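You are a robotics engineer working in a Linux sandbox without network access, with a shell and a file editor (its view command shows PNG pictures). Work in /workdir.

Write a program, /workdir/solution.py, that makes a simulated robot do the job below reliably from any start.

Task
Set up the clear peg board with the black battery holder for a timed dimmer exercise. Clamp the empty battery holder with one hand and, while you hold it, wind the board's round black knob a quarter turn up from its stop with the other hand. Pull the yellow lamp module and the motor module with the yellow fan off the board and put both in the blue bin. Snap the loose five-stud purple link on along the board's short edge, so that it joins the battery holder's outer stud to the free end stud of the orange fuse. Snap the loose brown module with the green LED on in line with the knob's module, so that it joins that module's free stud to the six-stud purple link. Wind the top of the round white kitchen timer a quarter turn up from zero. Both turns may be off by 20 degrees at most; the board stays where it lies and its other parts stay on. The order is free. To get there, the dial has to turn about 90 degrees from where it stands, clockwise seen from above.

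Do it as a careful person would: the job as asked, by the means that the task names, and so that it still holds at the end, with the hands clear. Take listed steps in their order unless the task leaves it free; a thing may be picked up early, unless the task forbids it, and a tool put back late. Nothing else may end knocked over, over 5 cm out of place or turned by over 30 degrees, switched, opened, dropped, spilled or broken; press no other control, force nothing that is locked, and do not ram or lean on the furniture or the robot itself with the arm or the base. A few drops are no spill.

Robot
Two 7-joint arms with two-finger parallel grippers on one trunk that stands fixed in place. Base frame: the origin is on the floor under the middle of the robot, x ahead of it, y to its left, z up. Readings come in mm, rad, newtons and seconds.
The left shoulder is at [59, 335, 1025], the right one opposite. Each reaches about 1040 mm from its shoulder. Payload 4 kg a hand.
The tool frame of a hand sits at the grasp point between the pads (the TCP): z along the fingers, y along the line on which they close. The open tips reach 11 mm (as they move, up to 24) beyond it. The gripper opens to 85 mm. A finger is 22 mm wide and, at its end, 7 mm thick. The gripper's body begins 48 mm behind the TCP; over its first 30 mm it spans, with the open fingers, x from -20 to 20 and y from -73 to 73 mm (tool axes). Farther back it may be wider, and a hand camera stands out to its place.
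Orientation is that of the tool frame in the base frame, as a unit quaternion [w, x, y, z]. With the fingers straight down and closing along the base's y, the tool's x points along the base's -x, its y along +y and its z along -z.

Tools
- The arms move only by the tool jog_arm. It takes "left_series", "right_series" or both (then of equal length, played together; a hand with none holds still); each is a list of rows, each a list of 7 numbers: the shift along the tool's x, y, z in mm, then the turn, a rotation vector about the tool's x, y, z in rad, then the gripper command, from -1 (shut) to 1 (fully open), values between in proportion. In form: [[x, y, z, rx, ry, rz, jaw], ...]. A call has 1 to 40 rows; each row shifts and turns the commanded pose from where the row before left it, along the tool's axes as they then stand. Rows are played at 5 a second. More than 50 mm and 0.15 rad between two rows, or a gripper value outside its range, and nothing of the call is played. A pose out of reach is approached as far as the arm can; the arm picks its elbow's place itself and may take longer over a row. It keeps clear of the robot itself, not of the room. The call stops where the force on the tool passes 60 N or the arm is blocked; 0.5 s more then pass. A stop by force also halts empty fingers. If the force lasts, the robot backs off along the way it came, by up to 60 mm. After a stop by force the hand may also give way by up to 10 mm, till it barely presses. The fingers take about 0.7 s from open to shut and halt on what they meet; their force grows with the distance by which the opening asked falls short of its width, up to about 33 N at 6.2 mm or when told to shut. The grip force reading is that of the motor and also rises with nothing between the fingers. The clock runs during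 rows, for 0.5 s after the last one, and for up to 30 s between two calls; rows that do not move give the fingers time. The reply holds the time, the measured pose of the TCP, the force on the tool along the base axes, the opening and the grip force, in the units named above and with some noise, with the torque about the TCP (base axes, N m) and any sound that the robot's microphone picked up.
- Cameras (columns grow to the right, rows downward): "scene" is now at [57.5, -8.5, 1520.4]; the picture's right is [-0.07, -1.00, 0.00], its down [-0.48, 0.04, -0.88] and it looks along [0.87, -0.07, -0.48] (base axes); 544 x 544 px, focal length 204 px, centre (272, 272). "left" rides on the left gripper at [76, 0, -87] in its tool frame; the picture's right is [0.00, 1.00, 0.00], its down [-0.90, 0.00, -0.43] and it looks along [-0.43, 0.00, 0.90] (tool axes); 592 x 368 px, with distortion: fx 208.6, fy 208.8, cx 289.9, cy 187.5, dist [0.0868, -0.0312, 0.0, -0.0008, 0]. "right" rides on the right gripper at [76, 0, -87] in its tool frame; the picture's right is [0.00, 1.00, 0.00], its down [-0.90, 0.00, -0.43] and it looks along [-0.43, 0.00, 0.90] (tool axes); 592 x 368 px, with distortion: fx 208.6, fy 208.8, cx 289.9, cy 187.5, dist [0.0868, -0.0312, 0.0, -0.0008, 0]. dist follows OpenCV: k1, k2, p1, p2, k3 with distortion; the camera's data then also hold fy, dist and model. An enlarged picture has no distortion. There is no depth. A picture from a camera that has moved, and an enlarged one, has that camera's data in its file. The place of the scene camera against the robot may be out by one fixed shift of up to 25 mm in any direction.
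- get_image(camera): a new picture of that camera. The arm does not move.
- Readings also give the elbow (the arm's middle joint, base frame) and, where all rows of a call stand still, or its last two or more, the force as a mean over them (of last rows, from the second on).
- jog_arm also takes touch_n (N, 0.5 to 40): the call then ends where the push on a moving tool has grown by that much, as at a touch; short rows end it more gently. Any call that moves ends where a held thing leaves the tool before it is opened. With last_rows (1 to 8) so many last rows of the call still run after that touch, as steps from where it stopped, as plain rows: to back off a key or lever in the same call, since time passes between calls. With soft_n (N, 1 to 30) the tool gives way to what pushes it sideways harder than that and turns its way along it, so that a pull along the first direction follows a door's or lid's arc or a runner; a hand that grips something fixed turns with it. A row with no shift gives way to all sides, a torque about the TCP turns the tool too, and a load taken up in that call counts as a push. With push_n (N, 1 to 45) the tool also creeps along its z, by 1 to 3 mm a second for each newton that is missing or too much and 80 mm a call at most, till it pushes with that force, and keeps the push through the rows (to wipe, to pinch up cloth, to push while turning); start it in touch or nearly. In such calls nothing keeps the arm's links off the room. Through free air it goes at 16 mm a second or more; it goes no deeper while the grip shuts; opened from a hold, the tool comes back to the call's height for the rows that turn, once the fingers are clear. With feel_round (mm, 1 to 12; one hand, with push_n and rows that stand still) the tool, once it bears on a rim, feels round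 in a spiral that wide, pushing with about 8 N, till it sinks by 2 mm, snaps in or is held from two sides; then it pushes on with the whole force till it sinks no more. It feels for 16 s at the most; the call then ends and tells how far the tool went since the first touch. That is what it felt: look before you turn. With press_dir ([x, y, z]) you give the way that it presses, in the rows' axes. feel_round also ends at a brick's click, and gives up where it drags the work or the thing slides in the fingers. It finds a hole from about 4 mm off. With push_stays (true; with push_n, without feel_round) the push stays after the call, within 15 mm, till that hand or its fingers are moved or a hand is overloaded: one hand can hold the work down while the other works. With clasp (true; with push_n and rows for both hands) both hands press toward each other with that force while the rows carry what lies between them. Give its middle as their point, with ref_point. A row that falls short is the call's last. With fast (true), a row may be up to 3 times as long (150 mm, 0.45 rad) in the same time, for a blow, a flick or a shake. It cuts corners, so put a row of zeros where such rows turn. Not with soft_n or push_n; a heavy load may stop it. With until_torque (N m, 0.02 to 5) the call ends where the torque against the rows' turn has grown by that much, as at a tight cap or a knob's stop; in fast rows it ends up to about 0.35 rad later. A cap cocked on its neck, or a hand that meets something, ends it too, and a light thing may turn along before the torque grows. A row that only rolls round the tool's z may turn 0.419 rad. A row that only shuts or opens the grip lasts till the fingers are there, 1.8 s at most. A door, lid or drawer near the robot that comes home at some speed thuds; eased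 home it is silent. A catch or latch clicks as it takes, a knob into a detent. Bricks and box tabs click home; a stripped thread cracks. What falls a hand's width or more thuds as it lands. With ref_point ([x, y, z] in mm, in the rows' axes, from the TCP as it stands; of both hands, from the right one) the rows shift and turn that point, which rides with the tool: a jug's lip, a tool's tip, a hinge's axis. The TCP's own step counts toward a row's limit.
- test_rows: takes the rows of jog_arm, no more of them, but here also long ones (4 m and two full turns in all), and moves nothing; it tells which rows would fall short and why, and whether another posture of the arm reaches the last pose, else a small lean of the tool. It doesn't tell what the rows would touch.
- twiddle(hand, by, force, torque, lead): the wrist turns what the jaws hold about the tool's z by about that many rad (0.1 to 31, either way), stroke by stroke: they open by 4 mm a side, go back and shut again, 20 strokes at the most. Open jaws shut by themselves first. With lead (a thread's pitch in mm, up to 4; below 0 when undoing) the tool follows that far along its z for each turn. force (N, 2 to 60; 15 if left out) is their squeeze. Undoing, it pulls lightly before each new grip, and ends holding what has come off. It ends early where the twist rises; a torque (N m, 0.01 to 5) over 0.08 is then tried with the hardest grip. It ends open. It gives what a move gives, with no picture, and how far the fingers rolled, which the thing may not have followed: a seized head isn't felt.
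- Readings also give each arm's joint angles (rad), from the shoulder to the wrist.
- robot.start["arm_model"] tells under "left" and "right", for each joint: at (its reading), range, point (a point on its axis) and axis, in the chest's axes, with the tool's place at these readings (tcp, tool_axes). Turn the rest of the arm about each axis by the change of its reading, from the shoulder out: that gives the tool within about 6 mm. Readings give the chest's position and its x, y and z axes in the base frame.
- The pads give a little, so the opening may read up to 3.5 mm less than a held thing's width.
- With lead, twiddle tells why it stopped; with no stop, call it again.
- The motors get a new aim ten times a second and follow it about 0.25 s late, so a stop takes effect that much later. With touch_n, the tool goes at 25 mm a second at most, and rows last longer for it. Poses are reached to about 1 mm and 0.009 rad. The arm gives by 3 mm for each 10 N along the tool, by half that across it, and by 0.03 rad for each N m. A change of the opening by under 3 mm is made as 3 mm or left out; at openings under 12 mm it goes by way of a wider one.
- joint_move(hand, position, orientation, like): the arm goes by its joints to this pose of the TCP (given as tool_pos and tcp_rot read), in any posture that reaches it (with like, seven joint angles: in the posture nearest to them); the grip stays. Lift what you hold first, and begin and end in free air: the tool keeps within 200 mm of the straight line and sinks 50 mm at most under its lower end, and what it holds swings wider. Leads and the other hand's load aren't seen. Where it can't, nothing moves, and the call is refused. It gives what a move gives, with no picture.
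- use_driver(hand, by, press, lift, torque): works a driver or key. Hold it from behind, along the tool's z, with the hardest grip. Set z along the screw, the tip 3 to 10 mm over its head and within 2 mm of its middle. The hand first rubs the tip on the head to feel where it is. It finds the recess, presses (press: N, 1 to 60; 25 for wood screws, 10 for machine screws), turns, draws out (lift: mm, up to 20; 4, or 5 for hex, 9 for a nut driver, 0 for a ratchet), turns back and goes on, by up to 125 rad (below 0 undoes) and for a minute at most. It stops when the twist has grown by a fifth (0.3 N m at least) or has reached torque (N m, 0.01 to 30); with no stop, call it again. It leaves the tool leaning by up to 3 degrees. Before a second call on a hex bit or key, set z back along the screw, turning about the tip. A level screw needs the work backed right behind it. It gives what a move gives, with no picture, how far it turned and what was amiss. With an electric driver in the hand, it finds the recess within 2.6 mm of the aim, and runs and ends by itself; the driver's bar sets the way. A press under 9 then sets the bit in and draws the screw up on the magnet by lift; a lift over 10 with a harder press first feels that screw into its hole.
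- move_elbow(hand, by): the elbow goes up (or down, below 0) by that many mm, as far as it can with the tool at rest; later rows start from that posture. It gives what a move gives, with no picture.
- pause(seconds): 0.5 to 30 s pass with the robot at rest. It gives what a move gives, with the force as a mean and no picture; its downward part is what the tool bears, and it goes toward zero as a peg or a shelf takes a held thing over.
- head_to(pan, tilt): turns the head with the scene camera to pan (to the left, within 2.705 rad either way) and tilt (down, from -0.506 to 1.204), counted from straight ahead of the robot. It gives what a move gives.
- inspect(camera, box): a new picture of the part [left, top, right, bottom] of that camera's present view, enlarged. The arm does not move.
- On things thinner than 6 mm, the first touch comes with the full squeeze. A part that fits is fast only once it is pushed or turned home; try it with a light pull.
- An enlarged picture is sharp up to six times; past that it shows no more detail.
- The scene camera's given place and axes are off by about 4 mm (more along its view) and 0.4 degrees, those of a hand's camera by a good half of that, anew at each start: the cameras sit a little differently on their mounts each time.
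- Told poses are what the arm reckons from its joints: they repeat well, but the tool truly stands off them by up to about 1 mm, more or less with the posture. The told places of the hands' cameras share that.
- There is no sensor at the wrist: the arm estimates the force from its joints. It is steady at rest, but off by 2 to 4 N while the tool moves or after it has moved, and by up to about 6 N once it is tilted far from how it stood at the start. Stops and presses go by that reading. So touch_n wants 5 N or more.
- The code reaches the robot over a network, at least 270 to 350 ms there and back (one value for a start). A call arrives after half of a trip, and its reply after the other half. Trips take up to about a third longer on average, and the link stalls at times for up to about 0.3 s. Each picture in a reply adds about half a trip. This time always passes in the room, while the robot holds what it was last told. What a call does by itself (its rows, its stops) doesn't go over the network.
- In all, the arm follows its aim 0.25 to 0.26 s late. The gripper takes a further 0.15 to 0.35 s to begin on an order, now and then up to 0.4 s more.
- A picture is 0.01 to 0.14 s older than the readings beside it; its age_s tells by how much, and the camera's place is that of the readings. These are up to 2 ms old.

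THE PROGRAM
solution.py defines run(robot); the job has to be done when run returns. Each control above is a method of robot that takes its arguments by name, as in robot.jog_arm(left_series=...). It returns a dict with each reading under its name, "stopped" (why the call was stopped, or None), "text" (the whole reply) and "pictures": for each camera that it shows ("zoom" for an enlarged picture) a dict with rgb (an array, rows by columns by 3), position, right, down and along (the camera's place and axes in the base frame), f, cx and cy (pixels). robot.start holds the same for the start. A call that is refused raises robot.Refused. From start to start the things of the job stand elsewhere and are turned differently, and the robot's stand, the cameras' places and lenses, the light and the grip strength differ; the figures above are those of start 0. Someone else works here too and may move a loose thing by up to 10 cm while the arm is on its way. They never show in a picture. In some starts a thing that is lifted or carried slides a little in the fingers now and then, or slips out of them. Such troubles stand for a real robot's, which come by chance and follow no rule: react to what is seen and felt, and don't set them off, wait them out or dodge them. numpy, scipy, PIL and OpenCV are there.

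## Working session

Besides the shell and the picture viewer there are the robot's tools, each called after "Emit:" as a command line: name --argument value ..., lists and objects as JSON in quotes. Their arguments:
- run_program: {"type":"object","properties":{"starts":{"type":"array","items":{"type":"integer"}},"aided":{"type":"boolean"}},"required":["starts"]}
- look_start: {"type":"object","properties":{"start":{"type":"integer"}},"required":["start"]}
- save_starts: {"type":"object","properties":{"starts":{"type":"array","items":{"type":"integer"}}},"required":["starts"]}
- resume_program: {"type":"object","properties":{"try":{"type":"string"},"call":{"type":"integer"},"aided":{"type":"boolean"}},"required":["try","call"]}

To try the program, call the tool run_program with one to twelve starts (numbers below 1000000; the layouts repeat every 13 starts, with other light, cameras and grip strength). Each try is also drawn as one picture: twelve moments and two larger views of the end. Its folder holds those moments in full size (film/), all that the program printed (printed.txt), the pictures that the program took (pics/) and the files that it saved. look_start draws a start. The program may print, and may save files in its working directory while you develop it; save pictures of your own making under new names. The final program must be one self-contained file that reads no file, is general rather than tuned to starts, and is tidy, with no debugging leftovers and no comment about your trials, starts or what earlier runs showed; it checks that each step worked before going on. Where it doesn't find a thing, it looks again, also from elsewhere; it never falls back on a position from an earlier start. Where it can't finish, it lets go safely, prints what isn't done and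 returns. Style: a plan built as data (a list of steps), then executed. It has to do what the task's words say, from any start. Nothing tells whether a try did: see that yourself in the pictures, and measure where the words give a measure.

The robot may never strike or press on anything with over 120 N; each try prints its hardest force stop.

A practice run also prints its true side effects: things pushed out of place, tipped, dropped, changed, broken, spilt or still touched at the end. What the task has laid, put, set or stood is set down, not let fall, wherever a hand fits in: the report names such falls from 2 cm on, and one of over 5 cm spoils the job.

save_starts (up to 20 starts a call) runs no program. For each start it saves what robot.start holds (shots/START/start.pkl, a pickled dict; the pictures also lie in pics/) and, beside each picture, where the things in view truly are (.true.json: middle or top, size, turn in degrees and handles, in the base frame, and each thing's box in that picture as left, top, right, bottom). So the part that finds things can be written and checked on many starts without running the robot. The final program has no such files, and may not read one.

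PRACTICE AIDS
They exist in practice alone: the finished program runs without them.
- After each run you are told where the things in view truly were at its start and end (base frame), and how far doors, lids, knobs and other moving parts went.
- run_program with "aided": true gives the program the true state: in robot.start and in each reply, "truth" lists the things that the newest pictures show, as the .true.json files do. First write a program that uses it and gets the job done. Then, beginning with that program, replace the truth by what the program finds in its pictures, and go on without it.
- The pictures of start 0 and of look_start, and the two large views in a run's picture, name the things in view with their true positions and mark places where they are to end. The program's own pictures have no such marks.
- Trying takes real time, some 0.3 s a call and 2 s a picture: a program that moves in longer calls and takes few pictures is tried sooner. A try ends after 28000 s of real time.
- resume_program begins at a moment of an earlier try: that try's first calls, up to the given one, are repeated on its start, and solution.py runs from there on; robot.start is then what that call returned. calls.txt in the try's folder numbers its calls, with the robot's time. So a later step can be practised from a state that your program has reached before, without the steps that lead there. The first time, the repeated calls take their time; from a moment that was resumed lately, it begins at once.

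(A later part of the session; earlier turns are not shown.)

```bash
cd /workdir/dev && cat c_vision.py
```

```text
# ---------------------------------------------------------------- pictures

def ramp(values, low, high):
    return np.clip((values - low) / (high - low), 0.0, 1.0)


def colours(rgb):
    """How well each pixel fits each colour, from 0 to 1."""
    log = np.log(rgb + 8.0)
    red, blue = log[..., 0] - log[..., 1], log[..., 2] - log[..., 1]
    bright = rgb.max(axis=-1)
    lit = ramp(bright, 25, 42)
    neutral = ramp(np.hypot(red - 0.02, blue + 0.03), 0.19, 0.09)
    return {
        "purple": ramp(red, 0.12, 0.22) * ramp(blue, -0.10, 0.03) * ramp(red - blue, 0.6, 0.4) * lit,
        "orange": ramp(red, 0.30, 0.42) * ramp(blue, -0.18, -0.30) * ramp(bright, 70, 100),
        "brown": ramp(red, 0.20, 0.28) * ramp(abs(blue + 0.46), 0.26, 0.14) * ramp(bright, 140, 115) * lit,
        "yellow": ramp(blue, -0.55, -0.8) * ramp(red, 0.45, 0.35),
        "green": ramp(red, -0.05, -0.2) * ramp(blue, -0.05, -0.15) * lit,
        "blue": ramp(blue - red, 0.05, 0.25),
        "red": ramp(red, 0.45, 0.65) * ramp(blue, -0.35, -0.25),
        "black": ramp(bright, 75, 50) * neutral,
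        "white": ramp(bright, 70, 95) * neutral,
        "wood": ramp(np.hypot(red - 0.15, blue + 0.26), 0.18, 0.12) * lit,
    }


class View:
    """An undistorted picture; `mount` corrects the told place and axes of its camera."""

    def __init__(self, picture, mount):
        self.picture = picture
        self.rgb = picture["rgb"]
        told = np.column_stack([picture[name] for name in ("right", "down", "along")])
        self.position = picture["position"] + told @ mount[:3]
        self.axes = told @ Rotation.from_rotvec(mount[3:], degrees=True).as_matrix()

    def pixels(self, points):
        seen = (np.asarray(points, float) - self.position) @ self.axes
        centre = [self.picture["cx"] - 0.5, self.picture["cy"] - 0.5]
        return self.picture["f"] * seen[..., :2] / np.maximum(seen[..., 2:], 1.0) + centre

    def meet(self, pixels, height):
        """Where the rays through the pixels meet a level."""
        flat = (np.asarray(pixels, float) + 0.5 - [self.picture["cx"], self.picture["cy"]]) / self.picture["f"]
        rays = flat @ self.axes[:, :2].T + self.axes[:, 2]
        return self.position + rays * ((height - self.position[2]) / rays[..., 2])[..., None]

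    def sample(self, points):
        """The colours at a sheet of points, and how far inside the picture each lies."""
        at = self.pixels(points).astype(np.float32)
        inside = np.minimum(at, np.array(self.rgb.shape[1::-1], np.float32) - 1 - at).min(axis=-1)
        rgb = cv2.remap(self.rgb, at, None, cv2.INTER_LINEAR, borderMode=cv2.BORDER_REPLICATE)
        return rgb.astype(np.float32), inside


def sheet(place, half_x, half_y, height, step):
    """A level grid of points about a place; columns run along its x, rows along its y."""
    x, y = np.meshgrid(*(step * np.arange(-(half // step), half // step + 1) for half in (half_x, half_y)))
    return place.point(np.stack([x, y, np.full_like(x, height, dtype=float)], axis=-1))


def mosaic(views, points):
    """The colours at a sheet of points, each from the view that has it best."""
    rgb = np.zeros(points.shape, np.float32)
    best = np.zeros(points.shape[:2], np.float32)
    for view in views:
        sampled, inside = view.sample(points)
        better = inside > best
        rgb[better], best[better] = sampled[better], inside[better]
    return rgb, best > 0


def match(views, pattern, around, half, step, yaws, known=None):
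    """The place near `around` that best fits a colour pattern, and its score up to 1."""
    points = sheet(around._replace(yaw=0.0), *half, pattern.height, step)
    rgb, free = mosaic(views, points)
    if known:
        free &= ~known(points)
    maps = {name: (fit * free).astype(np.float32) for name, fit in colours(rgb).items()}
    outlines = [np.array([[x0, y0], [x1, y0], [x1, y1], [x0, y1]]) / step for _, _, x0, x1, y0, y1 in pattern.patches]
    radius = int(max(np.linalg.norm(outline, axis=1).max() for outline in outlines)) + 2
    best = -np.inf, None
    for yaw in yaws:
        kernels = {}
        for (colour, weight, *_), outline in zip(pattern.patches, outlines):
            patch = np.zeros((2 * radius + 1,) * 2, np.float32)
            corners = outline @ turn("z", yaw)[:2, :2].T + radius
            cv2.fillConvexPoly(patch, np.rint(corners * 16).astype(np.int32), 1.0, shift=4)
            kernels[colour] = kernels.get(colour, 0) + patch * (weight / patch.sum())
        fits = [cv2.filter2D(maps[colour], -1, kernel, borderType=cv2.BORDER_CONSTANT)
                for colour, kernel in kernels.items()]
        scores = np.mean(fits, axis=0) if pattern.partly else np.sqrt(np.prod(np.clip(fits, 0.0, 1.0), axis=0))
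        index = np.unravel_index(np.argmax(scores), scores.shape)
        if scores[index] > best[0]:
            best = float(scores[index]), Place(*points[index][:2], around.z, wrap(yaw))
    return best


def find(views, pattern, around, half, known=None):
    """Match a pattern in every turn, then more finely about the best place."""
    _, place = match(views, pattern, around, half, 3.0, np.arange(0.0, pattern.turns, 6.0), known)
    size = max(abs(edge) for patch in pattern.patches for edge in patch[2:]) * 1.3 + 15
    return match(views, pattern, place, (size, size), 1.5, place.yaw + np.arange(-4.5, 5.0, 1.5), known)


def stud_pixel(view, point, within):
    """The pixel of the bright round stud near a point, or None."""
    step, radius = 0.4, 14
    points = sheet(Place(*point, 0.0), *[within + radius * step + 1.0] * 2, 0.0, step)
    rgb, inside = view.sample(points)
    if inside[tuple(np.array(inside.shape) // 2)] < 8:
        return None
    pale = cv2.GaussianBlur(np.log(rgb.min(axis=-1) + 20.0), (0, 0), 1.0)
    down, right = np.gradient(pale / step)
    size = np.hypot(right, down) + 0.06
    y, x = np.mgrid[-radius:radius + 1, -radius:radius + 1].astype(np.float32) * step
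    distance = np.hypot(x, y) + 1e-6
    ring = np.exp(-0.5 * ((distance - STUD_RADIUS) / 0.4) ** 2)
    ring /= -ring.sum() * distance
    scores = (cv2.matchTemplate(right / size, ring * x, cv2.TM_CCORR)
              + cv2.matchTemplate(down / size, ring * y, cv2.TM_CCORR))
    row, column = np.unravel_index(np.argmax(scores), scores.shape)
    if scores[row, column] < 0.35 or not (0 < row < len(scores) - 1 and 0 < column < len(scores) - 1):
        return None
    peak = scores[row - 1:row + 2, column - 1:column + 2]
    fine = [0.5 * (a - c) / (a - 2 * b + c) * step for a, b, c in (peak[1], peak[:, 1])]
    return view.pixels(points[row + radius, column + radius] + [*fine, 0.0])


def sight_studs(view, place, studs, within):
    """Those of the studs that show in the view, and their pixels."""
    found = [(stud, stud_pixel(view, place.point(stud), within)) for stud in studs]
    found = [pair for pair in found if pair[1] is not None]
    return (np.reshape([stud for stud, _ in found], (-1, 3)), np.reshape([pixel for _, pixel in found], (-1, 2)))


def stud_errors(view, place, studs, pixels):
    points = place.point(studs)
    return (view.meet(pixels, points[:, 2]) - points)[:, :2]


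def fit_studs(view, place, studs, least, height_doubt=0.1):
    """The place refined on its studs, or None if fewer than `least` agree."""
    level = place.z

    def errors(values):
        return np.append(stud_errors(view, Place(*values), *seen), (values[2] - level) / height_doubt)

    for within in (5.0, 4.0, 2.5):
        seen = sight_studs(view, place, studs, within)
        if len(seen[0]) < least:
            return None
        place = Place(*least_squares(errors, place, loss="soft_l1", f_scale=0.5).x)
    agree = np.linalg.norm(stud_errors(view, place, *seen), axis=1) < 1.6
    return place if agree.sum() >= least else None


def adjust(sightings, board, doubt):
    """The camera's mount correction and the board's place that best explain the sighted studs.

    `doubt` tells how far the six parts of the mount and the four of the place may be out.
    """
    doubt = np.array(doubt, float)

    def split(values):
        return values[:6] * doubt[:6], Place(*(np.array(board) + values[6:] * doubt[6:]))

    def errors(values):
        mount, place = split(values)
        misses = np.concatenate([stud_errors(View(picture, mount), place, studs, pixels).ravel()
                                 for picture, studs, pixels in sightings]) / 0.6
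        return np.concatenate([np.arcsinh(misses), values])

    return split(least_squares(errors, np.zeros(10)).x)


def outline(view, place, shape, scale=1.0):
    """The pixels that a shape of convex pieces covers."""
    mask = np.zeros([int(size * scale) for size in view.rgb.shape[:2]], np.uint8)
    for piece in shape:
        corners = (view.pixels(place.point(piece)) + 0.5) * scale - 0.5
        hull = cv2.convexHull(np.rint(np.clip(corners, -5e3, 5e3) * 16).astype(np.int32))
        cv2.fillConvexPoly(mask, hull, 1, shift=4)
    return mask


def fit_outline(views, colour, shape, starts, first_step):
    """The place at which a shape best covers its colour, and how well its rim fits, up to 1."""
    def evidence(view):
        rgb = cv2.GaussianBlur(view.rgb.astype(np.float32), (0, 0), 0.8)
        fits = colours(rgb)
        return fits[colour] - (1 - fits[colour]) * ramp(rgb.max(axis=-1), 45, 70)

    def climb(place, steps, scale):
        images = [cv2.resize(image, [int(size * scale) for size in image.shape[::-1]], interpolation=cv2.INTER_AREA)
                  for image in evidences]

        def cover(trial):
            return sum(float(image[outline(view, trial, shape, scale) > 0].sum()) for view, image in zip(views, images))

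        best = cover(place), place
        for step in steps:
            for _ in range(12):
                trial = max((cover(moved), moved) for moved in (Place(*(best[1] + step * move)) for move in moves))
                if trial[0] <= best[0]:
                    break
                best = trial
        return best

    evidences = [evidence(view) for view in views]
    moves = np.array([[1, 0, 0, 0], [0, 1, 0, 0], [0, 0, 0, 0.5]])[:2 if len(shape) == 1 else 3]
    moves = np.vstack([moves, -moves])
    _, place = max(climb(start, [first_step, first_step / 2, first_step / 4], 0.35) for start in starts)
    _, place = climb(place, [4.0, 2.0, 1.0, 0.5], 1.0)
    within, without = [], []
    for view, image in zip(views, evidences):
        mask, ring = outline(view, place, shape), np.ones((13, 13), np.uint8)
        within += [image[(mask > 0) & (cv2.erode(mask, ring) == 0)]]
        without += [image[(mask == 0) & (cv2.dilate(mask, ring) > 0)]]
    within, without = np.concatenate(within), np.concatenate(without)
    return (within.mean() - without.mean()) / 2 if min(len(within), len(without)) > 200 else 0.0, place


def pointer_angle(view, board):
    """The direction of the white line on the knob, in the board's frame."""
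    step = 0.25
    rgb, _ = view.sample(sheet(board.child(*KNOB[:2], 0.0), 12.0, 12.0, KNOB_TOP, step))
    grey = np.log(rgb.mean(axis=-1) + 20.0)
    middle = (len(grey) - 1) / 2
    line = np.zeros((27, 25), np.float32)
    line[11:16], line[:6], line[-6:] = 1 / 5, -1 / 12, -1 / 12
    scores = []
    for angle in range(-180, 180, 2):
        upright = cv2.warpAffine(grey, cv2.getRotationMatrix2D((middle, middle), angle, 1.0), grey.shape)
        window = upright[int(middle) - 19:int(middle) + 20, int(middle) + 2:int(middle) + 35]
        scores.append((cv2.matchTemplate(window, line, cv2.TM_CCORR).max() / 25, angle))
    contrast, angle = max(scores)
    return angle if contrast > 0.12 else None


def dial_scale(view, timer):
    """The marks on the side of the dial that faces the camera, unrolled in half degrees."""
    angles = np.radians(bearing(view.position - timer.pose.at) + np.arange(-60.0, 60.0, 0.5))
    around, height = np.meshgrid(angles, np.arange(36.5, 50.0, 0.5))
    rgb, _ = view.sample(timer.pose.at + np.stack([DIAL_RADIUS * np.cos(around), DIAL_RADIUS * np.sin(around), height], -1))
    grey = np.log(rgb.mean(axis=-1))
    return cv2.GaussianBlur(grey, (0, 0), 1.0) - cv2.GaussianBlur(grey, (61, 1), 14.0)


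def dial_shift(before, after, most):
    """How far the marks have moved clockwise between two unrolled scales, or None."""
    scores = []
    for shift in range(-8, int(2 * most)):
        old, new = before[2:-2, max(shift, 0):][:, :before.shape[1] - abs(shift)], after[:, max(-shift, 0):]
        scores.append((cv2.matchTemplate(new[:, :old.shape[1]], old, cv2.TM_CCOEFF_NORMED).max(), shift / 2))
    likeness, angle = max(scores)
    return angle if likeness > 0.45 else None
```

```bash
cd /workdir/dev && cat d_bench.py z_debug.py
```

```text
# ---------------------------------------------------------------- knowing the bench

HOVER = 70.0                                      # a hand looks from this far before it goes in
FREE_HEIGHT, CARRY_HEIGHT = 170.0, 72.0           # least heights of travel over the bench
HAND_DOUBT = [2.5, 2.5, 5.0, 0.25, 0.25, 0.25]    # how far a camera's mount may be out
HEAD_DOUBT = [20.0, 20.0, 20.0, 0.4, 0.4, 0.4]


class Bench:
    """Where things are, how to find them again, and moves that keep clear of them."""

    def __init__(self, robot):
        self.robot = robot
        self.arms = [Arm(robot, name) for name in ("left", "right")]
        self.wide = dict(robot.start["pictures"])
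        self.first_poses = {arm.name: arm.pose for arm in self.arms}
        self.mounts = {camera: np.zeros(6) for camera in ("left", "right", "scene")}
        self.pan = None
        self.level = WORK_AREA.z
        self.places = {}
        self.seated = [LAMP, FAN]

    # ------------------------------------------------------------ seeing

    def place(self, thing):
        if thing.name not in self.places:
            self.search(thing)
        return self.places[thing.name]

    def seat(self, part):
        return self.place(BOARD).child(*part.seat, UPPER_LEVEL)

    def is_seated(self, part):
        return any(part is other for other in self.seated)

    def face(self, pan):
        if pan != self.pan:
            self.robot.head_to(pan=pan, tilt=0.8)
            self.wide["scene"] = self.robot.get_image(camera="scene")["pictures"]["scene"]
            self.pan = pan

    def look(self, arm, points):
        """An enlarged view of the points from a hand's camera or, with no arm, from the head."""
        camera = arm.name if arm else "scene"
        if arm:
            points = self.first_poses[camera].point(arm.measured.local(points))
        size = np.array(self.wide[camera]["rgb"].shape[1::-1], float)
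        at = np.clip(View(self.wide[camera], self.mounts[camera]).pixels(points), 0, size)
        half = size / 2 * np.clip(1.05 * (np.ptp(at, axis=0) / size).max(), 1 / 6, 1.0)
        middle = np.clip((at.min(axis=0) + at.max(axis=0)) / 2, half, size - half)
        reply = self.robot.inspect(camera=camera, box=[*map(float, middle - half), *map(float, middle + half)])
        return View(reply["pictures"]["zoom"], self.mounts[camera])

    def overview(self, pan=0.0):
        """Views of the whole work area from the head, with both arms out of the way."""
        self.park()
        self.face(pan)
        area = WORK_AREA._replace(z=self.level)
        return [self.look(None, area.point(block(x0, x1, y - 240, y + 240, 0, top)))
                for x0, x1, top in ((-390, -100, 40), (-150, 380, BIN_RIM)) for y in (-430, 0, 430)]

    def lookouts(self):
        """Sets of views of the work area, each from somewhere else."""
        for pan in (0.0, 0.3, -0.3):
            yield self.overview(pan)
        for arm in self.arms:
            for x, y in ((-170, 0), (-170, 250), (100, 250), (100, 0)):
                point = WORK_AREA._replace(z=self.level).point([x, y * arm.side, 0])
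                self.go(arm, self.vantage(arm, point, 330.0, 35.0))
                yield [self.look(arm, point + block(-300, 300, -400, 400, 0, 0))]

    def unlike(self, thing):
        """A test for points at which other things could be mistaken for this one."""
        boxes = []
        if isinstance(thing, Part):
            boxes += [(self.places[other.name], block(-70, 70, -115, 115, -99, 99))
                      for other in (BLUE_BIN, RED_BIN) if other.name in self.places]
        if thing is LINK and BOARD.name in self.places:
            boxes += [(self.places[BOARD.name], box) for box in BOARD_LINKS]

        def test(points):
            hidden = np.zeros(points.shape[:-1], bool)
            for place, box in boxes:
                local = place.local(points)
                hidden |= np.all((local > box.min(axis=0)) & (local < box.max(axis=0)), axis=-1)
            return hidden
        return test

    def spot(self, thing, views, around, half):
        """The rough place of a thing in some views, or None."""
        score, place = find(views, thing.pattern, around, half, self.unlike(thing))
        if score < thing.pattern.least:
            return None
        if thing.shape is BIN_SHAPE:
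            views = sorted(views, key=lambda view: np.count_nonzero(outline(view, place, BIN_SHAPE, 0.2)))[-2:]
            starts = [place._replace(yaw=yaw) for yaw in range(0, 360, 45)]
            score, place = fit_outline(views, thing.pattern.patches[0][0], BIN_SHAPE, starts, 24.0)
            return place if score > 0.3 else None
        return place._replace(yaw=0.0) if thing is TIMER else place

    def survey(self, things, views):
        """Note the places of those things that the views show. True if they show all."""
        for thing in things:
            place = self.spot(thing, views, WORK_AREA._replace(z=self.level), WORK_HALF)
            if place:
                self.places[thing.name] = place
        return all(thing.name in self.places for thing in things)

    def search(self, thing):
        self.places.pop(thing.name, None)
        if not any(self.survey([thing], views) for views in self.lookouts()):
            raise Trouble("the %s is nowhere to be seen" % thing.name)

    def board_studs(self):
        """The board's studs that no loose part covers."""
        board, studs = self.place(BOARD), BOARD_STUDS
        for part in (LINK, LED):
            if part.name in self.places:
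                covers = board.local(self.places[part.name].point(part.studs))
                studs = studs[cdist(studs[:, :2], covers[:, :2]).min(axis=1) > 12]
        return studs

    def over_board(self, place):
        return np.all(np.abs(self.place(BOARD).local(place.pose.at)[:2]) < [140, 98])

    def measure(self, arm, thing):
        """Measure a thing with the hand's camera from where it is. The view, or None if it isn't there."""
        last = self.place(thing)._replace(z=arm.level)
        reach = np.abs(np.vstack(thing.shape)[:, :2]).max()
        margin = 15.0 if thing is BOARD else 45.0
        view = self.look(arm, np.vstack([last.point(np.vstack(thing.shape)) + shift
                                         for shift in block(-margin, margin, -margin, margin, 0, 0)]))
        if thing is BLUE_BIN:
            score, place = fit_outline([view], "blue", BIN_SHAPE, [last, last._replace(yaw=last.yaw + 180)], 16.0)
            place = place if score > 0.4 else None
        else:
            place = self.spot(thing, [view], last, (reach + 90.0,) * 2)
        if place and thing is TIMER:
            score, place = fit_outline([view], "white", DIAL_SHAPE, [place], 6.0)
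            place = place if score > 0.55 else None
        elif place and thing is BOARD:
            place = fit_studs(view, place, self.board_studs(), 5)
        elif place and isinstance(thing, Part):
            place = place._replace(yaw=last.yaw + wrap(2 * (place.yaw - last.yaw)) / 2)
            doubt = 0.1
            if self.over_board(place):
                place, doubt = Place(*view.meet(view.pixels(place.point([0, 0, PLATE])), arm.level + 20)[:2],
                                     arm.level + 20 - PLATE, place.yaw), 10.0
            place = fit_studs(view, place, thing.studs, min(len(thing.studs), 4), doubt)
        if not place:
            return None
        self.places[thing.name] = place
        return view

    def vantage(self, arm, point, distance, pitch=0.0, aside=0.0):
        """A pose from which the hand's camera has a point in view, clear of the fingers."""
        axes = attitude(arm.outward(point) + aside, pitch)
        return arm.drawn_in(Pose(point - axes @ ([76.0, 0.0, -87.0] + distance * turn("y", -17)[:, 2]), axes))

    def nearest(self, thing):
        return min(self.arms, key=lambda arm: np.linalg.norm(arm.shoulder - self.place(thing).pose.at))

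    def locate(self, thing, arm=None):
        """Measure the board or the bin from above, searching for it if it has gone."""
        arm = arm or self.nearest(thing)
        for aside in (0.0, 40.0, -40.0):
            if thing is BOARD:
                pose = self.vantage(arm, self.place(thing).pose.at, 250.0, aside=aside)
            else:
                pose = self.vantage(arm, self.place(thing).point([0, 0, 60]), 290.0, 42.0, aside / 2)
            self.go(arm, pose)
            view = self.measure(arm, thing)
            if view:
                return view
            self.search(thing)
        raise Trouble("the %s cannot be made out from close by" % thing.name)

    # ------------------------------------------------------------ moving

    def obstacles(self, *ignored):
        """The boxes that stand on the bench, each with its place."""
        boxes = [(self.places[thing.name], box) for thing in (BOARD, BLUE_BIN, RED_BIN, TIMER)
                 if thing.name in self.places and not any(thing is other for other in ignored) for box in thing.shape]
        if BOARD.name in self.places and not any(BOARD is other for other in ignored):
            boxes += [(self.seat(part), box) for part in self.seated for box in part.shape]
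        return boxes

    def other(self, arm):
        return self.arms[arm is self.arms[0]]

    def go(self, arm, goal, alone=True):
        """Take a hand to a pose in free air, no higher than the things on the way demand."""
        if alone:
            self.park(self.other(arm))
        body, obstacles = arm.body(), self.obstacles()
        needed = min(12.0, gap(arm.pose.point(body), obstacles) - 1, gap(goal.point(body), obstacles) - 1)
        near = np.linalg.norm((goal.at - arm.pose.at)[:2]) < 110
        lowest = CARRY_HEIGHT if arm.load or near else FREE_HEIGHT
        for height in arm.level + np.arange(lowest, 280.0, 15.0):
            poses = arm.route(goal, height)
            if gap(np.vstack([pose.point(body) for pose in poses]), obstacles) >= needed:
                arm.follow(poses)
                arm.pose = arm.measured
                return
        raise Trouble("the %s arm has no free way" % arm.name)

    def park(self, *arms):
        for arm in arms or self.arms:
            if np.linalg.norm(arm.pose.at - arm.home.at) > 10:
                self.go(arm, arm.home, alone=False)

    def effort(self, arm, pose, points, obstacles):
        """How awkward it is for a hand to go in to a pose; infinite where it cannot."""
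        way = [pose.backed(distance) for distance in np.linspace(HOVER, 0.0, 5)]
        if not arm.reaches(*way):
            return math.inf
        room = gap(np.vstack([step.point(points) for step in way]), obstacles)
        elbow, _, roll = np.abs(arm.bends(pose))
        strain = 3 * roll + 40 * max(0.0, roll - 2.3) + 10 * max(0.0, 0.7 - elbow)
        return math.inf if room < 1.5 else strain + 3 * max(0.0, 15 - room)

    def close_in(self, thing, plan, opening, alone=True):
        """Hover before the pose that `plan` picks and measure the thing there, until it stays put.

        Returns the arm, the pose corrected by the measurement, and the view.
        """
        for _ in range(5):
            expected = self.place(thing)
            arm, pose = plan()
            if not arm.load:
                arm.opening = opening
            self.go(arm, pose.backed(HOVER), alone)
            view = self.measure(arm, thing)
            found = self.places[thing.name]
            if not view and thing is BOARD:
                self.locate(BOARD, arm)
            elif not view:
                self.search(thing)
            elif found.distance(expected) < 8 and abs(wrap(found.yaw - expected.yaw)) < 5:
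                pose = found.pose.times(expected.pose.inverse()).times(pose)
                arm.line(arm.drawn_in(pose.backed(HOVER - 20)))
                return arm, pose, view
        raise Trouble("the %s is never where it was last seen" % thing.name)


def easiest(options, what):
    """Of options that begin with their effort, the rest of the easiest."""
    best = min(options, key=lambda option: option[0], default=[math.inf])
    if math.isinf(best[0]):
        raise Trouble("no hand can get at the %s" % what)
    return best[1:]


# ---- debugging tail
import traceback
np.set_printoptions(precision=1, suppress=True, linewidth=200)
_NAMES = {BOARD.name: 'practice board', BLUE_BIN.name: 'spares bin', TIMER.name: 'dial', LINK.name: 'five-stud link', LED.name: 'green led module', LAMP.name: 'lamp module', FAN.name: 'fan motor'}
_LOG = []
class _Proxy:
    def __init__(s, robot):
        s.r = robot; s.start = robot.start; s.Refused = robot.Refused; s.T = {}; s.t = 0; s.n = 0; s.last = {}
    def __getattr__(s, name):
        def call(**k):
            r = getattr(s.r, name)(**k); s.n += 1; s.t = r.get('time', s.t)
            if r.get('truth') is not None:
                s.last = {t['name']: t for t in r['truth']}; s.T.update(s.last)
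            heard = [l for l in r['text'].splitlines() if l.startswith('heard') or 'reach' in l]
            if name in ('jog_arm', 'twiddle'):
                h = k.get('hand') or ('left' if 'left_series' in k else 'right')
                opts = {a: b for a, b in k.items() if 'series' not in a and a in ('touch_n', 'push_n', 'by')}
                _L('  %s %s n=%d %s p=%s F=%s w=%.1f q7=%.2f %s %s' % (name[:3], h[0], len(k.get(h + '_series', [])), opts or '', np.array(r[h + '_tool_pos']), np.array(r[h + '_contact_force']), r[h + '_width'], r[h + '_joint angles'][6], r['stopped'] or '', heard or ''))
            return r
        return call
def _L(text):
    _LOG.append('%3d %5.1f %s' % (_P.n, _P.t, text))
_measure = Bench.measure
def _m(self, arm, thing):
    v = _measure(self, arm, thing); p = self.places.get(thing.name); t = _P.last.get(_NAMES[thing.name])
    _L('MEASURE %s %s %s %s truth %s' % (arm.name[0], thing.name, 'ok' if v else 'FAILED', np.array(p), t and (t['centre'], t.get('yaw'), t.get('tilt'), t.get('now'))))
    return v
Bench.measure = _m
def _wrap(owner, name, show):
    f = getattr(owner, name) if owner else globals()[name]
    def g(*a, **k):
        r = f(*a, **k); _L('%s %s' % (name.upper(), show(r, *a))); return r
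    setattr(owner, name, g) if owner else globals().__setitem__(name, g)
_wrap(Bench, 'survey', lambda r, s, things, v: {t.name: np.array(s.places.get(t.name)) for t in things})
_wrap(Job, 'knob_turn', lambda r, *a: (r, _P.T.get('dimmer knob', {}).get('now')))
_wrap(None, 'dial_shift', lambda r, *a: (r, _P.T.get('dial', {}).get('now')))
_wrap(Job, 'calibrate_hand', lambda r, s, i: (s.arms[i].level, s.mounts[s.arms[i].name]))
_wrap(Job, 'off_seat', lambda r, *a: round(r, 1))
_attempt = attempt
def attempt(job, step):
    _L('== ' + step.text); return _attempt(job, step)
_print = print
def print(*a):
    _L('PRINT ' + ' '.join(map(str, a))); _print('%.0f' % _P.t, *a)
_run = run
def run(robot):
    global _P
    _P = _Proxy(robot)
    try:
        _run(_P)
    except Exception:
        _print(traceback.format_exc()[-900:])
    open('log.txt', 'w').write('\n'.join(_LOG) + '\n')
```

```bash
cd /workdir/dev && cat e_job.py
```

```text
# ---------------------------------------------------------------- the steps

QUARTER = 90.0


class Job(Bench):
    """The steps of the job. Each can be begun again from wherever it broke off."""

    def __init__(self, robot):
        super().__init__(robot)
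        self.bin_contents = np.empty((0, 3))
        self.dial_turn = 0.0

    # ------------------------------------------------------------ getting ready

    def find_things(self):
        self.survey([BOARD, BLUE_BIN, RED_BIN, TIMER], self.overview())
        self.place(BOARD)

    def calibrate_hand(self, index):
        """Learn where a hand's camera sits, from three views of the board and one touch."""
        arm = self.arms[index]
        arm.opening = 85.0
        sightings, places = [], []
        for aside in (-80.0 * arm.side, 80.0 * arm.side, 0.0):
            board = self.place(BOARD)
            self.go(arm, self.vantage(arm, board.pose.at, 250.0, aside=aside))
            view = self.look(arm, board.point(block(-150, 130, -110, 90, 10, 10)))
            place = self.spot(BOARD, [view], board, (230.0, 230.0))
            place = place and fit_studs(view, place, BOARD_STUDS, 7, 30.0)
            if place:
                sightings.append((view.picture, *sight_studs(view, place, BOARD_STUDS, 2.5)))
                places.append(place)
                self.places[BOARD.name] = place
        if len(places) < 2 or max(place.distance(places[0]) for place in places) > 20:
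            self.search(BOARD)
            raise Trouble("the views of the board do not agree")
        _, board = adjust(sightings, places[-1], HAND_DOUBT + [50, 50, 30, 20])
        stud = board.point(PROBE_STUD)
        grips = (Pose(stud + UP * fingertip(0), attitude(board.yaw + heading)) for heading in range(0, 360, 90))
        pose, = easiest(((self.effort(arm, pose, hand_points(40), self.obstacles(BOARD)), pose) for pose in grips),
                        BOARD.name)
        arm.opening = 0.0
        self.go(arm, pose.raised(35))
        with arm.visit(pose.raised(-14), 0.0, touch=True) as touched:
            if not touched:
                raise Trouble("the board was not felt where it was seen")
            arm.level = self.level = board.z + arm.measured.at[2] - pose.at[2]
        self.mounts[arm.name], self.places[BOARD.name] = adjust(
            sightings, board._replace(z=arm.level), HAND_DOUBT + [50, 50, 0.01, 20])

    def calibrate_head(self):
        """Learn where the head's camera sits from the measured board, then find all things anew."""
        self.park()
        self.face(0.0)
        board = self.place(BOARD)
        view = self.look(None, board.point(block(-180, 170, -140, 130, 10, 10)))
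        seen = self.spot(BOARD, [view], board, (220.0, 220.0))
        seen = seen and fit_studs(view, seen, BOARD_STUDS, 6, 30.0)
        if not seen:
            raise Trouble("the head camera cannot make out the board")
        sighting = (view.picture, *sight_studs(view, seen, BOARD_STUDS, 2.5))
        self.mounts["scene"], _ = adjust([sighting], board, HEAD_DOUBT + [0.01] * 4)
        self.survey([BLUE_BIN, RED_BIN, TIMER, LINK, LED], self.overview())

    # ------------------------------------------------------------ taking parts

    def carrier(self, part):
        return next((arm for arm in self.arms if arm.load and arm.load.part is part), None)

    def take(self, arm, part, place, pose):
        """Go in, grip a part and lift it."""
        with arm.visit(pose, arm.opening):
            arm.grip(0.0)
            if abs(arm.width - part.width) > 3:
                raise Trouble("the fingers did not close on the %s" % part.name)
            hold = arm.measured.inverse().times(place.pose)
            hold = Pose(hold.at * [1, 0, 1], turn("y", math.degrees(math.atan2(-hold.axes[0, 2], -hold.axes[2, 2])))
                        @ DOWNWARD @ turn("z", math.copysign(90.0, hold.axes[1, 0] * -1)))
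            arm.load = Load(part, hold, pose)
            self.places.pop(part.name, None)
            self.seated = [other for other in self.seated if other is not part]
            arm.line(pose.raised(24), 4.0)
        return arm

    def pull_off(self, part):
        """Pull a module off the board, held by one end so that the other can reach deep into the bin."""
        def plan():
            seat, options = self.seat(part), []
            for arm in self.arms:
                poses = [Pose(seat.point([0, 27.0 * end, 5.5]), attitude(seat.yaw + 90 * end, -25.0))
                         .backed(fingertip(part.width)) for end in (1, -1)]
                efforts = [self.effort(arm, pose, hand_points(32), self.obstacles(BOARD)) for pose in poses]
                if not math.isinf(min(efforts)):
                    pose = poses[np.argmin(efforts)]
                    cost = self.way_into_bin(arm, part, pose.inverse().times(seat.pose))[0]
                    options.append((0.3 * min(efforts) + cost, arm, pose))
            return easiest(options, part.name)

        arm, pose, _ = self.close_in(BOARD, plan, 32.0)
        return self.take(arm, part, self.seat(part), pose)

    def pick_up(self, part, then):
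        """Pick up a loose part; `then` tells the effort of what is to be done with a given hold."""
        opening = part.width + 12

        def plan():
            place, options = self.place(part), []
            obstacles = self.obstacles(BOARD) if self.over_board(place) else self.obstacles()
            for arm, end, along, lean in itertools.product(self.arms, (1, -1), (0, 14, -14), (0, 4, 8, 12)):
                axes = arm.leaned(attitude(place.yaw + 90 * end), place, lean)
                tip = place.point([0, along, 2.0 + 0.15 * lean])
                pose = Pose(tip, axes).backed(fingertip(part.width))
                effort = self.effort(arm, pose, hand_points(opening), obstacles) + 2 * lean + abs(along)
                options.append((effort, arm, pose))
            options = sorted((option for option in options if option[0] < math.inf), key=lambda option: option[0])
            options = [option for arm in self.arms for option in [o for o in options if o[1] is arm][:3]]
            return easiest(((effort + then(arm, part, pose.inverse().times(place.pose))[0], arm, pose)
                            for effort, arm, pose in options), part.name)

        arm, pose, _ = self.close_in(part, plan, opening)
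        return self.take(arm, part, self.place(part), pose)

    def release(self, arm):
        width, arm.load = arm.load.part.width, None
        arm.grip(width + 9)

    # ------------------------------------------------------------ into the bin

    def look_into_bin(self, arm=None):
        """Measure the bin, and note the spots of its floor on which something lies."""
        view = self.locate(BLUE_BIN, arm)
        floor = sheet(self.place(BLUE_BIN), 56.0, 96.0, BIN_FLOOR + 7, 8.0)
        rgb, inside = view.sample(floor)
        taken = (colours(rgb)["blue"] < 0.2) & (rgb.max(axis=-1) > 40) & (inside > 0)
        self.bin_contents = self.place(BLUE_BIN).local(floor[taken])

    def way_into_bin(self, arm, part, hold):
        """The cost of the gentlest way to set a held part down in the bin, its outer pose and its inner."""
        bin_ = self.place(BLUE_BIN)
        held = hold.point(np.vstack(part.shape))
        points = np.vstack([held, hand_points(part.width + 9)])
        shoulder = bin_.local(arm.shoulder)

        def poses(values):
            x, y, heading, pitch, slant, fall = values
            axes = (Rotation.from_euler("z", heading[:, None], degrees=True).as_matrix() @ DOWNWARD
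                    @ Rotation.from_euler("y", pitch[:, None], degrees=True).as_matrix())
            inner = np.column_stack([x, y, BIN_FLOOR + fall - (axes[:, 2] @ held.T).min(axis=1)])
            back = -axes[:, :, 1][:, [1, 0]] * [-1, 1] * np.tan(np.radians(slant))[:, None]
            outer = inner + np.column_stack([back, np.ones(len(x))]) * (BIN_RIM + 15 - BIN_FLOOR - fall)[:, None]
            return axes, outer, inner

        def cost(values):
            axes, outer, inner = poses(values)
            cloud = points @ axes.transpose(0, 2, 1)
            breach = 0.0
            for at in np.linspace(outer, inner, 9):
                span = np.linalg.norm(at - HAND * axes[:, :, 2] - shoulder, axis=1)
                breach = np.maximum.reduce([breach + 0 * span, 6 - room_in_bin(cloud + at[:, None]), span - STRETCH + 4])
            lying = cloud[:, :len(held)] + inner[:, None]
            crowding = 0.0
            if len(self.bin_contents):
                apart = np.linalg.norm(lying[:, ::3, None, :2] - self.bin_contents[:, :2], axis=-1).min(axis=(1, 2))
                crowding = 0.3 * np.maximum(25 - apart, 0)
            return values[5] + 0.15 * lying[..., 2].mean(axis=1) + crowding + 20 * breach

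        heading = bearing(-shoulder)
        bounds = [(-55, 55), (-100, 85), (heading - 60, heading + 60), (-10, 55), (0, 55), (0, 100)]
        best = differential_evolution(cost, bounds, popsize=10, maxiter=110, tol=0.002, mutation=(0.4, 0.8),
                                      recombination=0.9, seed=0, polish=False, vectorized=True, updating="deferred")
        axes, outer, inner = (array[0] for array in poses(best.x[:, None]))
        return best.fun, bin_.pose.times(Pose(outer, axes)), bin_.pose.times(Pose(inner, axes))

    def stow(self, part):
        arm = self.carrier(part)
        if not arm:
            self.look_into_bin()
            arm = self.pull_off(part) if self.is_seated(part) else self.pick_up(part, self.way_into_bin)
        for _ in range(3):
            expected = self.place(BLUE_BIN)
            cost, outer, inner = self.way_into_bin(arm, part, arm.load.hold)
            self.go(arm, outer)
            if not self.measure(arm, BLUE_BIN):
                self.look_into_bin(arm)
            elif self.place(BLUE_BIN).distance(expected) < 5:
                break
        else:
            raise Trouble("the bin is never where it was last seen")
        with arm.visit(inner.raised(-3), part.width + 9, touch=True):
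            if arm.measured.at[2] - inner.at[2] > 18:
                raise Trouble("something in the bin is in the way")
            self.release(arm)
        self.look_into_bin(arm)

    # ------------------------------------------------------------ the knob

    def knob_turn(self, arm):
        """How far the knob stands from its stop, where its line points along the board."""
        board = self.place(BOARD)
        angle = pointer_angle(self.look(arm, board.child(*KNOB[:2], 0.0).point(block(-22, 22, -22, 22, 25, 35))), board)
        if angle is None:
            raise Trouble("the line on the knob cannot be made out")
        return (45.0 - angle) % 360.0 - 45.0

    def two_hand_poses(self):
        """Which hand clamps the holder and which winds the knob, and their poses."""
        board, obstacles, options = self.place(BOARD), self.obstacles(BOARD), []
        for clamp, winder in (self.arms, self.arms[::-1]):
            tip = board.point(HOLDER)
            grips = [(lean, Pose(tip, clamp.leaned(attitude(board.yaw + 90 * end), tip, lean)).backed(fingertip(62)))
                     for end in (1, -1) for lean in (0, 5, 10, 15)]
            grips = [(self.effort(clamp, pose, hand_points(66), obstacles) + 2 * lean, pose) for lean, pose in grips]
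            for heading in range(0, 360, 30):
                sweep = [Pose(board.point(KNOB), attitude(heading - turned)).backed(fingertip(20))
                         for turned in (0, 30, 60, 95)]
                effort = max(self.effort(winder, pose, hand_points(26), obstacles) for pose in sweep)
                if math.isinf(effort) or not winder.reaches(*sweep):
                    continue
                for grip_effort, grip in grips:
                    if grip_effort < math.inf:
                        room = min(arm_gap(clamp, grip.backed(out), winder, pose.backed(HOVER - out))
                                   for pose in sweep for out in (0.0, HOVER))
                        options.append((effort + grip_effort + 2 * max(0.0, 70 - room) if room > 12 else math.inf,
                                        clamp, grip, winder, sweep[0]))
        return easiest(options, "battery holder and the knob at once")

    def wind_knob(self):
        clamp, grip, winder, pinch = self.two_hand_poses()
        grip, pinch = (self.place(BOARD).pose.inverse().times(pose) for pose in (grip, pinch))
        _, pinch, _ = self.close_in(BOARD, lambda: (winder, self.place(BOARD).pose.times(pinch)), 26.0)
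        missing = QUARTER - self.knob_turn(winder)
        if abs(missing) < 10:
            return
        before = self.place(BOARD)
        _, grip, _ = self.close_in(BOARD, lambda: (clamp, self.place(BOARD).pose.times(grip)), 68.0, alone=False)
        if self.place(BOARD).distance(before) > 5:
            raise Trouble("the board has moved")
        with clamp.visit(grip, 68.0), winder.visit(pinch, 26.0):
            clamp.grip(HOLDER_WIDTH - 2)
            winder.note(self.robot.twiddle(hand=winder.name, by=math.radians(missing), force=5))
            winder.pose = winder.measured
            clamp.grip(68.0)
        if not self.measure(winder, BOARD) or abs(self.knob_turn(winder) - QUARTER) > 12:
            raise Trouble("the knob does not stand at a quarter turn")

    # ------------------------------------------------------------ snapping parts on

    def way_onto_seat(self, arm, part, hold):
        """The effort of laying a held part on its studs, and the hand's pose for it."""
        seat, options = self.seat(part), []
        for end in (0, 180):
            pose = seat.child(0, 0, 0, end).pose.times(hold.inverse())
            options.append((self.effort(arm, pose, hand_points(part.width + 9), self.obstacles(BOARD)), pose))
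        return min(options, key=lambda option: option[0])

    def off_seat(self, part):
        """How far the farther end stud of a part is from the stud that it belongs on."""
        ends = [place.point(part.studs[[0, -1]])[:, :2] for place in (self.place(part), self.seat(part))]
        return cdist(*ends).min(axis=1).max()

    def lay_on_seat(self, arm):
        part = arm.load.part

        def plan():
            return easiest([(effort, arm, pose) for effort, pose in [self.way_onto_seat(arm, part, arm.load.hold)]],
                           "place of the " + part.name)

        _, pose, _ = self.close_in(BOARD, plan, 0.0)
        with arm.visit(pose.raised(-2), part.width + 9, touch=True):
            if arm.measured.at[2] - pose.at[2] > 8:
                raise Trouble("something is in the way of the %s" % part.name)
            self.places[part.name] = self.seat(part)
            self.release(arm)

    def press_home(self, part):
        def plan():
            place = self.place(part)
            top = place.point([0, 0, STUD_TOP if part is LINK else PLATE])
            options = [(arm, Pose(top, attitude(place.yaw + 90 * end)).backed(fingertip(0)))
                       for arm in self.arms for end in (1, -1)]
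            return easiest(((self.effort(arm, pose, hand_points(0), self.obstacles(BOARD))
                             + 0.05 * np.linalg.norm(pose.at - arm.pose.at), arm, pose) for arm, pose in options), part.name)

        arm, pose, _ = self.close_in(part, plan, part.width + 12)
        if not self.measure(arm, BOARD) or self.off_seat(part) > 3:
            raise Trouble("the %s does not lie on its studs" % part.name)
        arm.sounds.clear()
        arm.grip(0.0)
        with arm.visit(pose.raised(-6), 0.0, touch=True):
            for force in (12, 16, 20, 25):
                arm.push(force)
                if "snap" in arm.sounds:
                    self.seated.append(part)
                    return
        raise Trouble("the %s did not snap" % part.name)

    def snap_on(self, part):
        if self.carrier(part) or self.off_seat(part) > 3:
            self.lay_on_seat(self.carrier(part) or self.pick_up(part, self.way_onto_seat))
        self.press_home(part)

    # ------------------------------------------------------------ the timer

    def read_scale(self):
        self.face(0.0)
        view = self.look(None, self.place(TIMER).point(block(-45, 45, -45, 45, 20, 70)))
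        return dial_scale(view, fit_outline([view], "white", DIAL_SHAPE, [self.place(TIMER)], 3.0)[1])

    def turn_dial(self, angle):
        """One stroke: grip the dial alone and turn it, pressing the timer's base onto the bench."""
        pivot = np.array([-5.0, 0.0, fingertip(2 * DIAL_RADIUS)])

        def plan():
            point, obstacles, options = self.place(TIMER).point([0, 0, DIAL_GRIP]), self.obstacles(TIMER), []
            for arm, pitch, aside in itertools.product(self.arms, range(0, 41, 5), range(-90, 91, 15)):
                turns = [attitude(arm.outward(point) + aside + angle * share, pitch) for share in (0.5, 0.0, -0.5)]
                sweep = [Pose(point - axes @ pivot, axes) for axes in turns]
                effort = max(self.effort(arm, pose, hand_points(80), obstacles) for pose in sweep)
                options.append((effort + 0.5 * pitch + 0.02 * np.linalg.norm(point - arm.pose.at), arm, sweep[0]))
            return easiest(options, TIMER.name)

        arm, pose, _ = self.close_in(TIMER, plan, 80.0)
        before = self.read_scale()
        down = -UP @ pose.axes
        press = turn("y", math.degrees(math.atan2(down[0], down[2])) / 3) @ down
        with arm.visit(pose, 80.0):
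            arm.grip(0.0)
            if abs(arm.width - 2 * DIAL_RADIUS) > 3:
                raise Trouble("the fingers did not close on the dial")
            count = math.ceil(abs(angle) / 3)
            rows = [[0.0, 0.0, 0.0, *map(float, down * math.radians(angle) / count), -1.0]] * count
            arm.push(12, press_dir=press.tolist())
            arm.push(12, rows + arm.rows([arm.pose] * 2), press_dir=press.tolist(), ref_point=pivot.tolist())
            arm.grip(80.0)
            arm.line(arm.drawn_in(arm.pose.backed(45)))
        self.measure(arm, TIMER)
        turned = dial_shift(before, self.read_scale(), angle + 6)
        self.dial_turn += angle if turned is None else turned
        return turned

    def wind_timer(self):
        """Wind in short strokes, a little past the mark, since the dial runs back."""
        for _ in range(7):
            missing = QUARTER + 6 - self.dial_turn
            if missing < 7:
                return
            self.turn_dial(min(missing, 33.0))
        raise Trouble("the dial has turned only %.0f degrees" % self.dial_turn)

    # ------------------------------------------------------------ the end

    def check_board(self):
        view = self.locate(BOARD)

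    def let_go(self):
        """Put back whatever is still held, and take the hands away."""
        for arm in self.arms:
            if arm.load:
                taken = arm.load.taken
                self.go(arm, taken.backed(HOVER))
                with arm.visit(taken, arm.load.part.width + 9, touch=True):
                    self.release(arm)
        self.park()


def arm_gap(arm, pose, other, other_pose):
    (points, radii), (other_points, other_radii) = arm.spheres(pose), other.spheres(other_pose)
    return (cdist(points, other_points) - radii[:, None] - other_radii).min()


Step = namedtuple("Step", "text action arguments needed")

PLAN = [
    Step("find the things", Job.find_things, (), True),
    Step("calibrate the left hand", Job.calibrate_hand, (0,), True),
    Step("calibrate the right hand", Job.calibrate_hand, (1,), True),
    Step("calibrate the head camera", Job.calibrate_head, (), False),
    Step("put the lamp module in the blue bin", Job.stow, (LAMP,), False),
    Step("put the fan module in the blue bin", Job.stow, (FAN,), False),
    Step("clamp the holder and wind the knob", Job.wind_knob, (), False),
    Step("snap on the five-stud link", Job.snap_on, (LINK,), False),
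    Step("snap on the LED module", Job.snap_on, (LED,), False),
    Step("check the board", Job.check_board, (), False),
    Step("wind the timer", Job.wind_timer, (), False),
    Step("take the hands clear", Job.let_go, (), False),
]
ATTEMPTS = 4


def attempt(job, step):
    """Carry out a step, beginning again after trouble. True if it worked."""
    for _ in range(ATTEMPTS):
        try:
            step.action(job, *step.arguments)
            return True
        except (Trouble, job.robot.Refused) as trouble:
            print("%s: %s" % (step.text, trouble))
    return False


def run(robot):
    job = Job(robot)
    undone = []
    for index, step in enumerate(PLAN):
        if not attempt(job, step):
            attempt(job, PLAN[-1])
            undone += PLAN[index:-1] if step.needed else [step]
            if step.needed:
                break
    print("Not done: " + "; ".join(step.text for step in undone) if undone else "All steps are done.")
```

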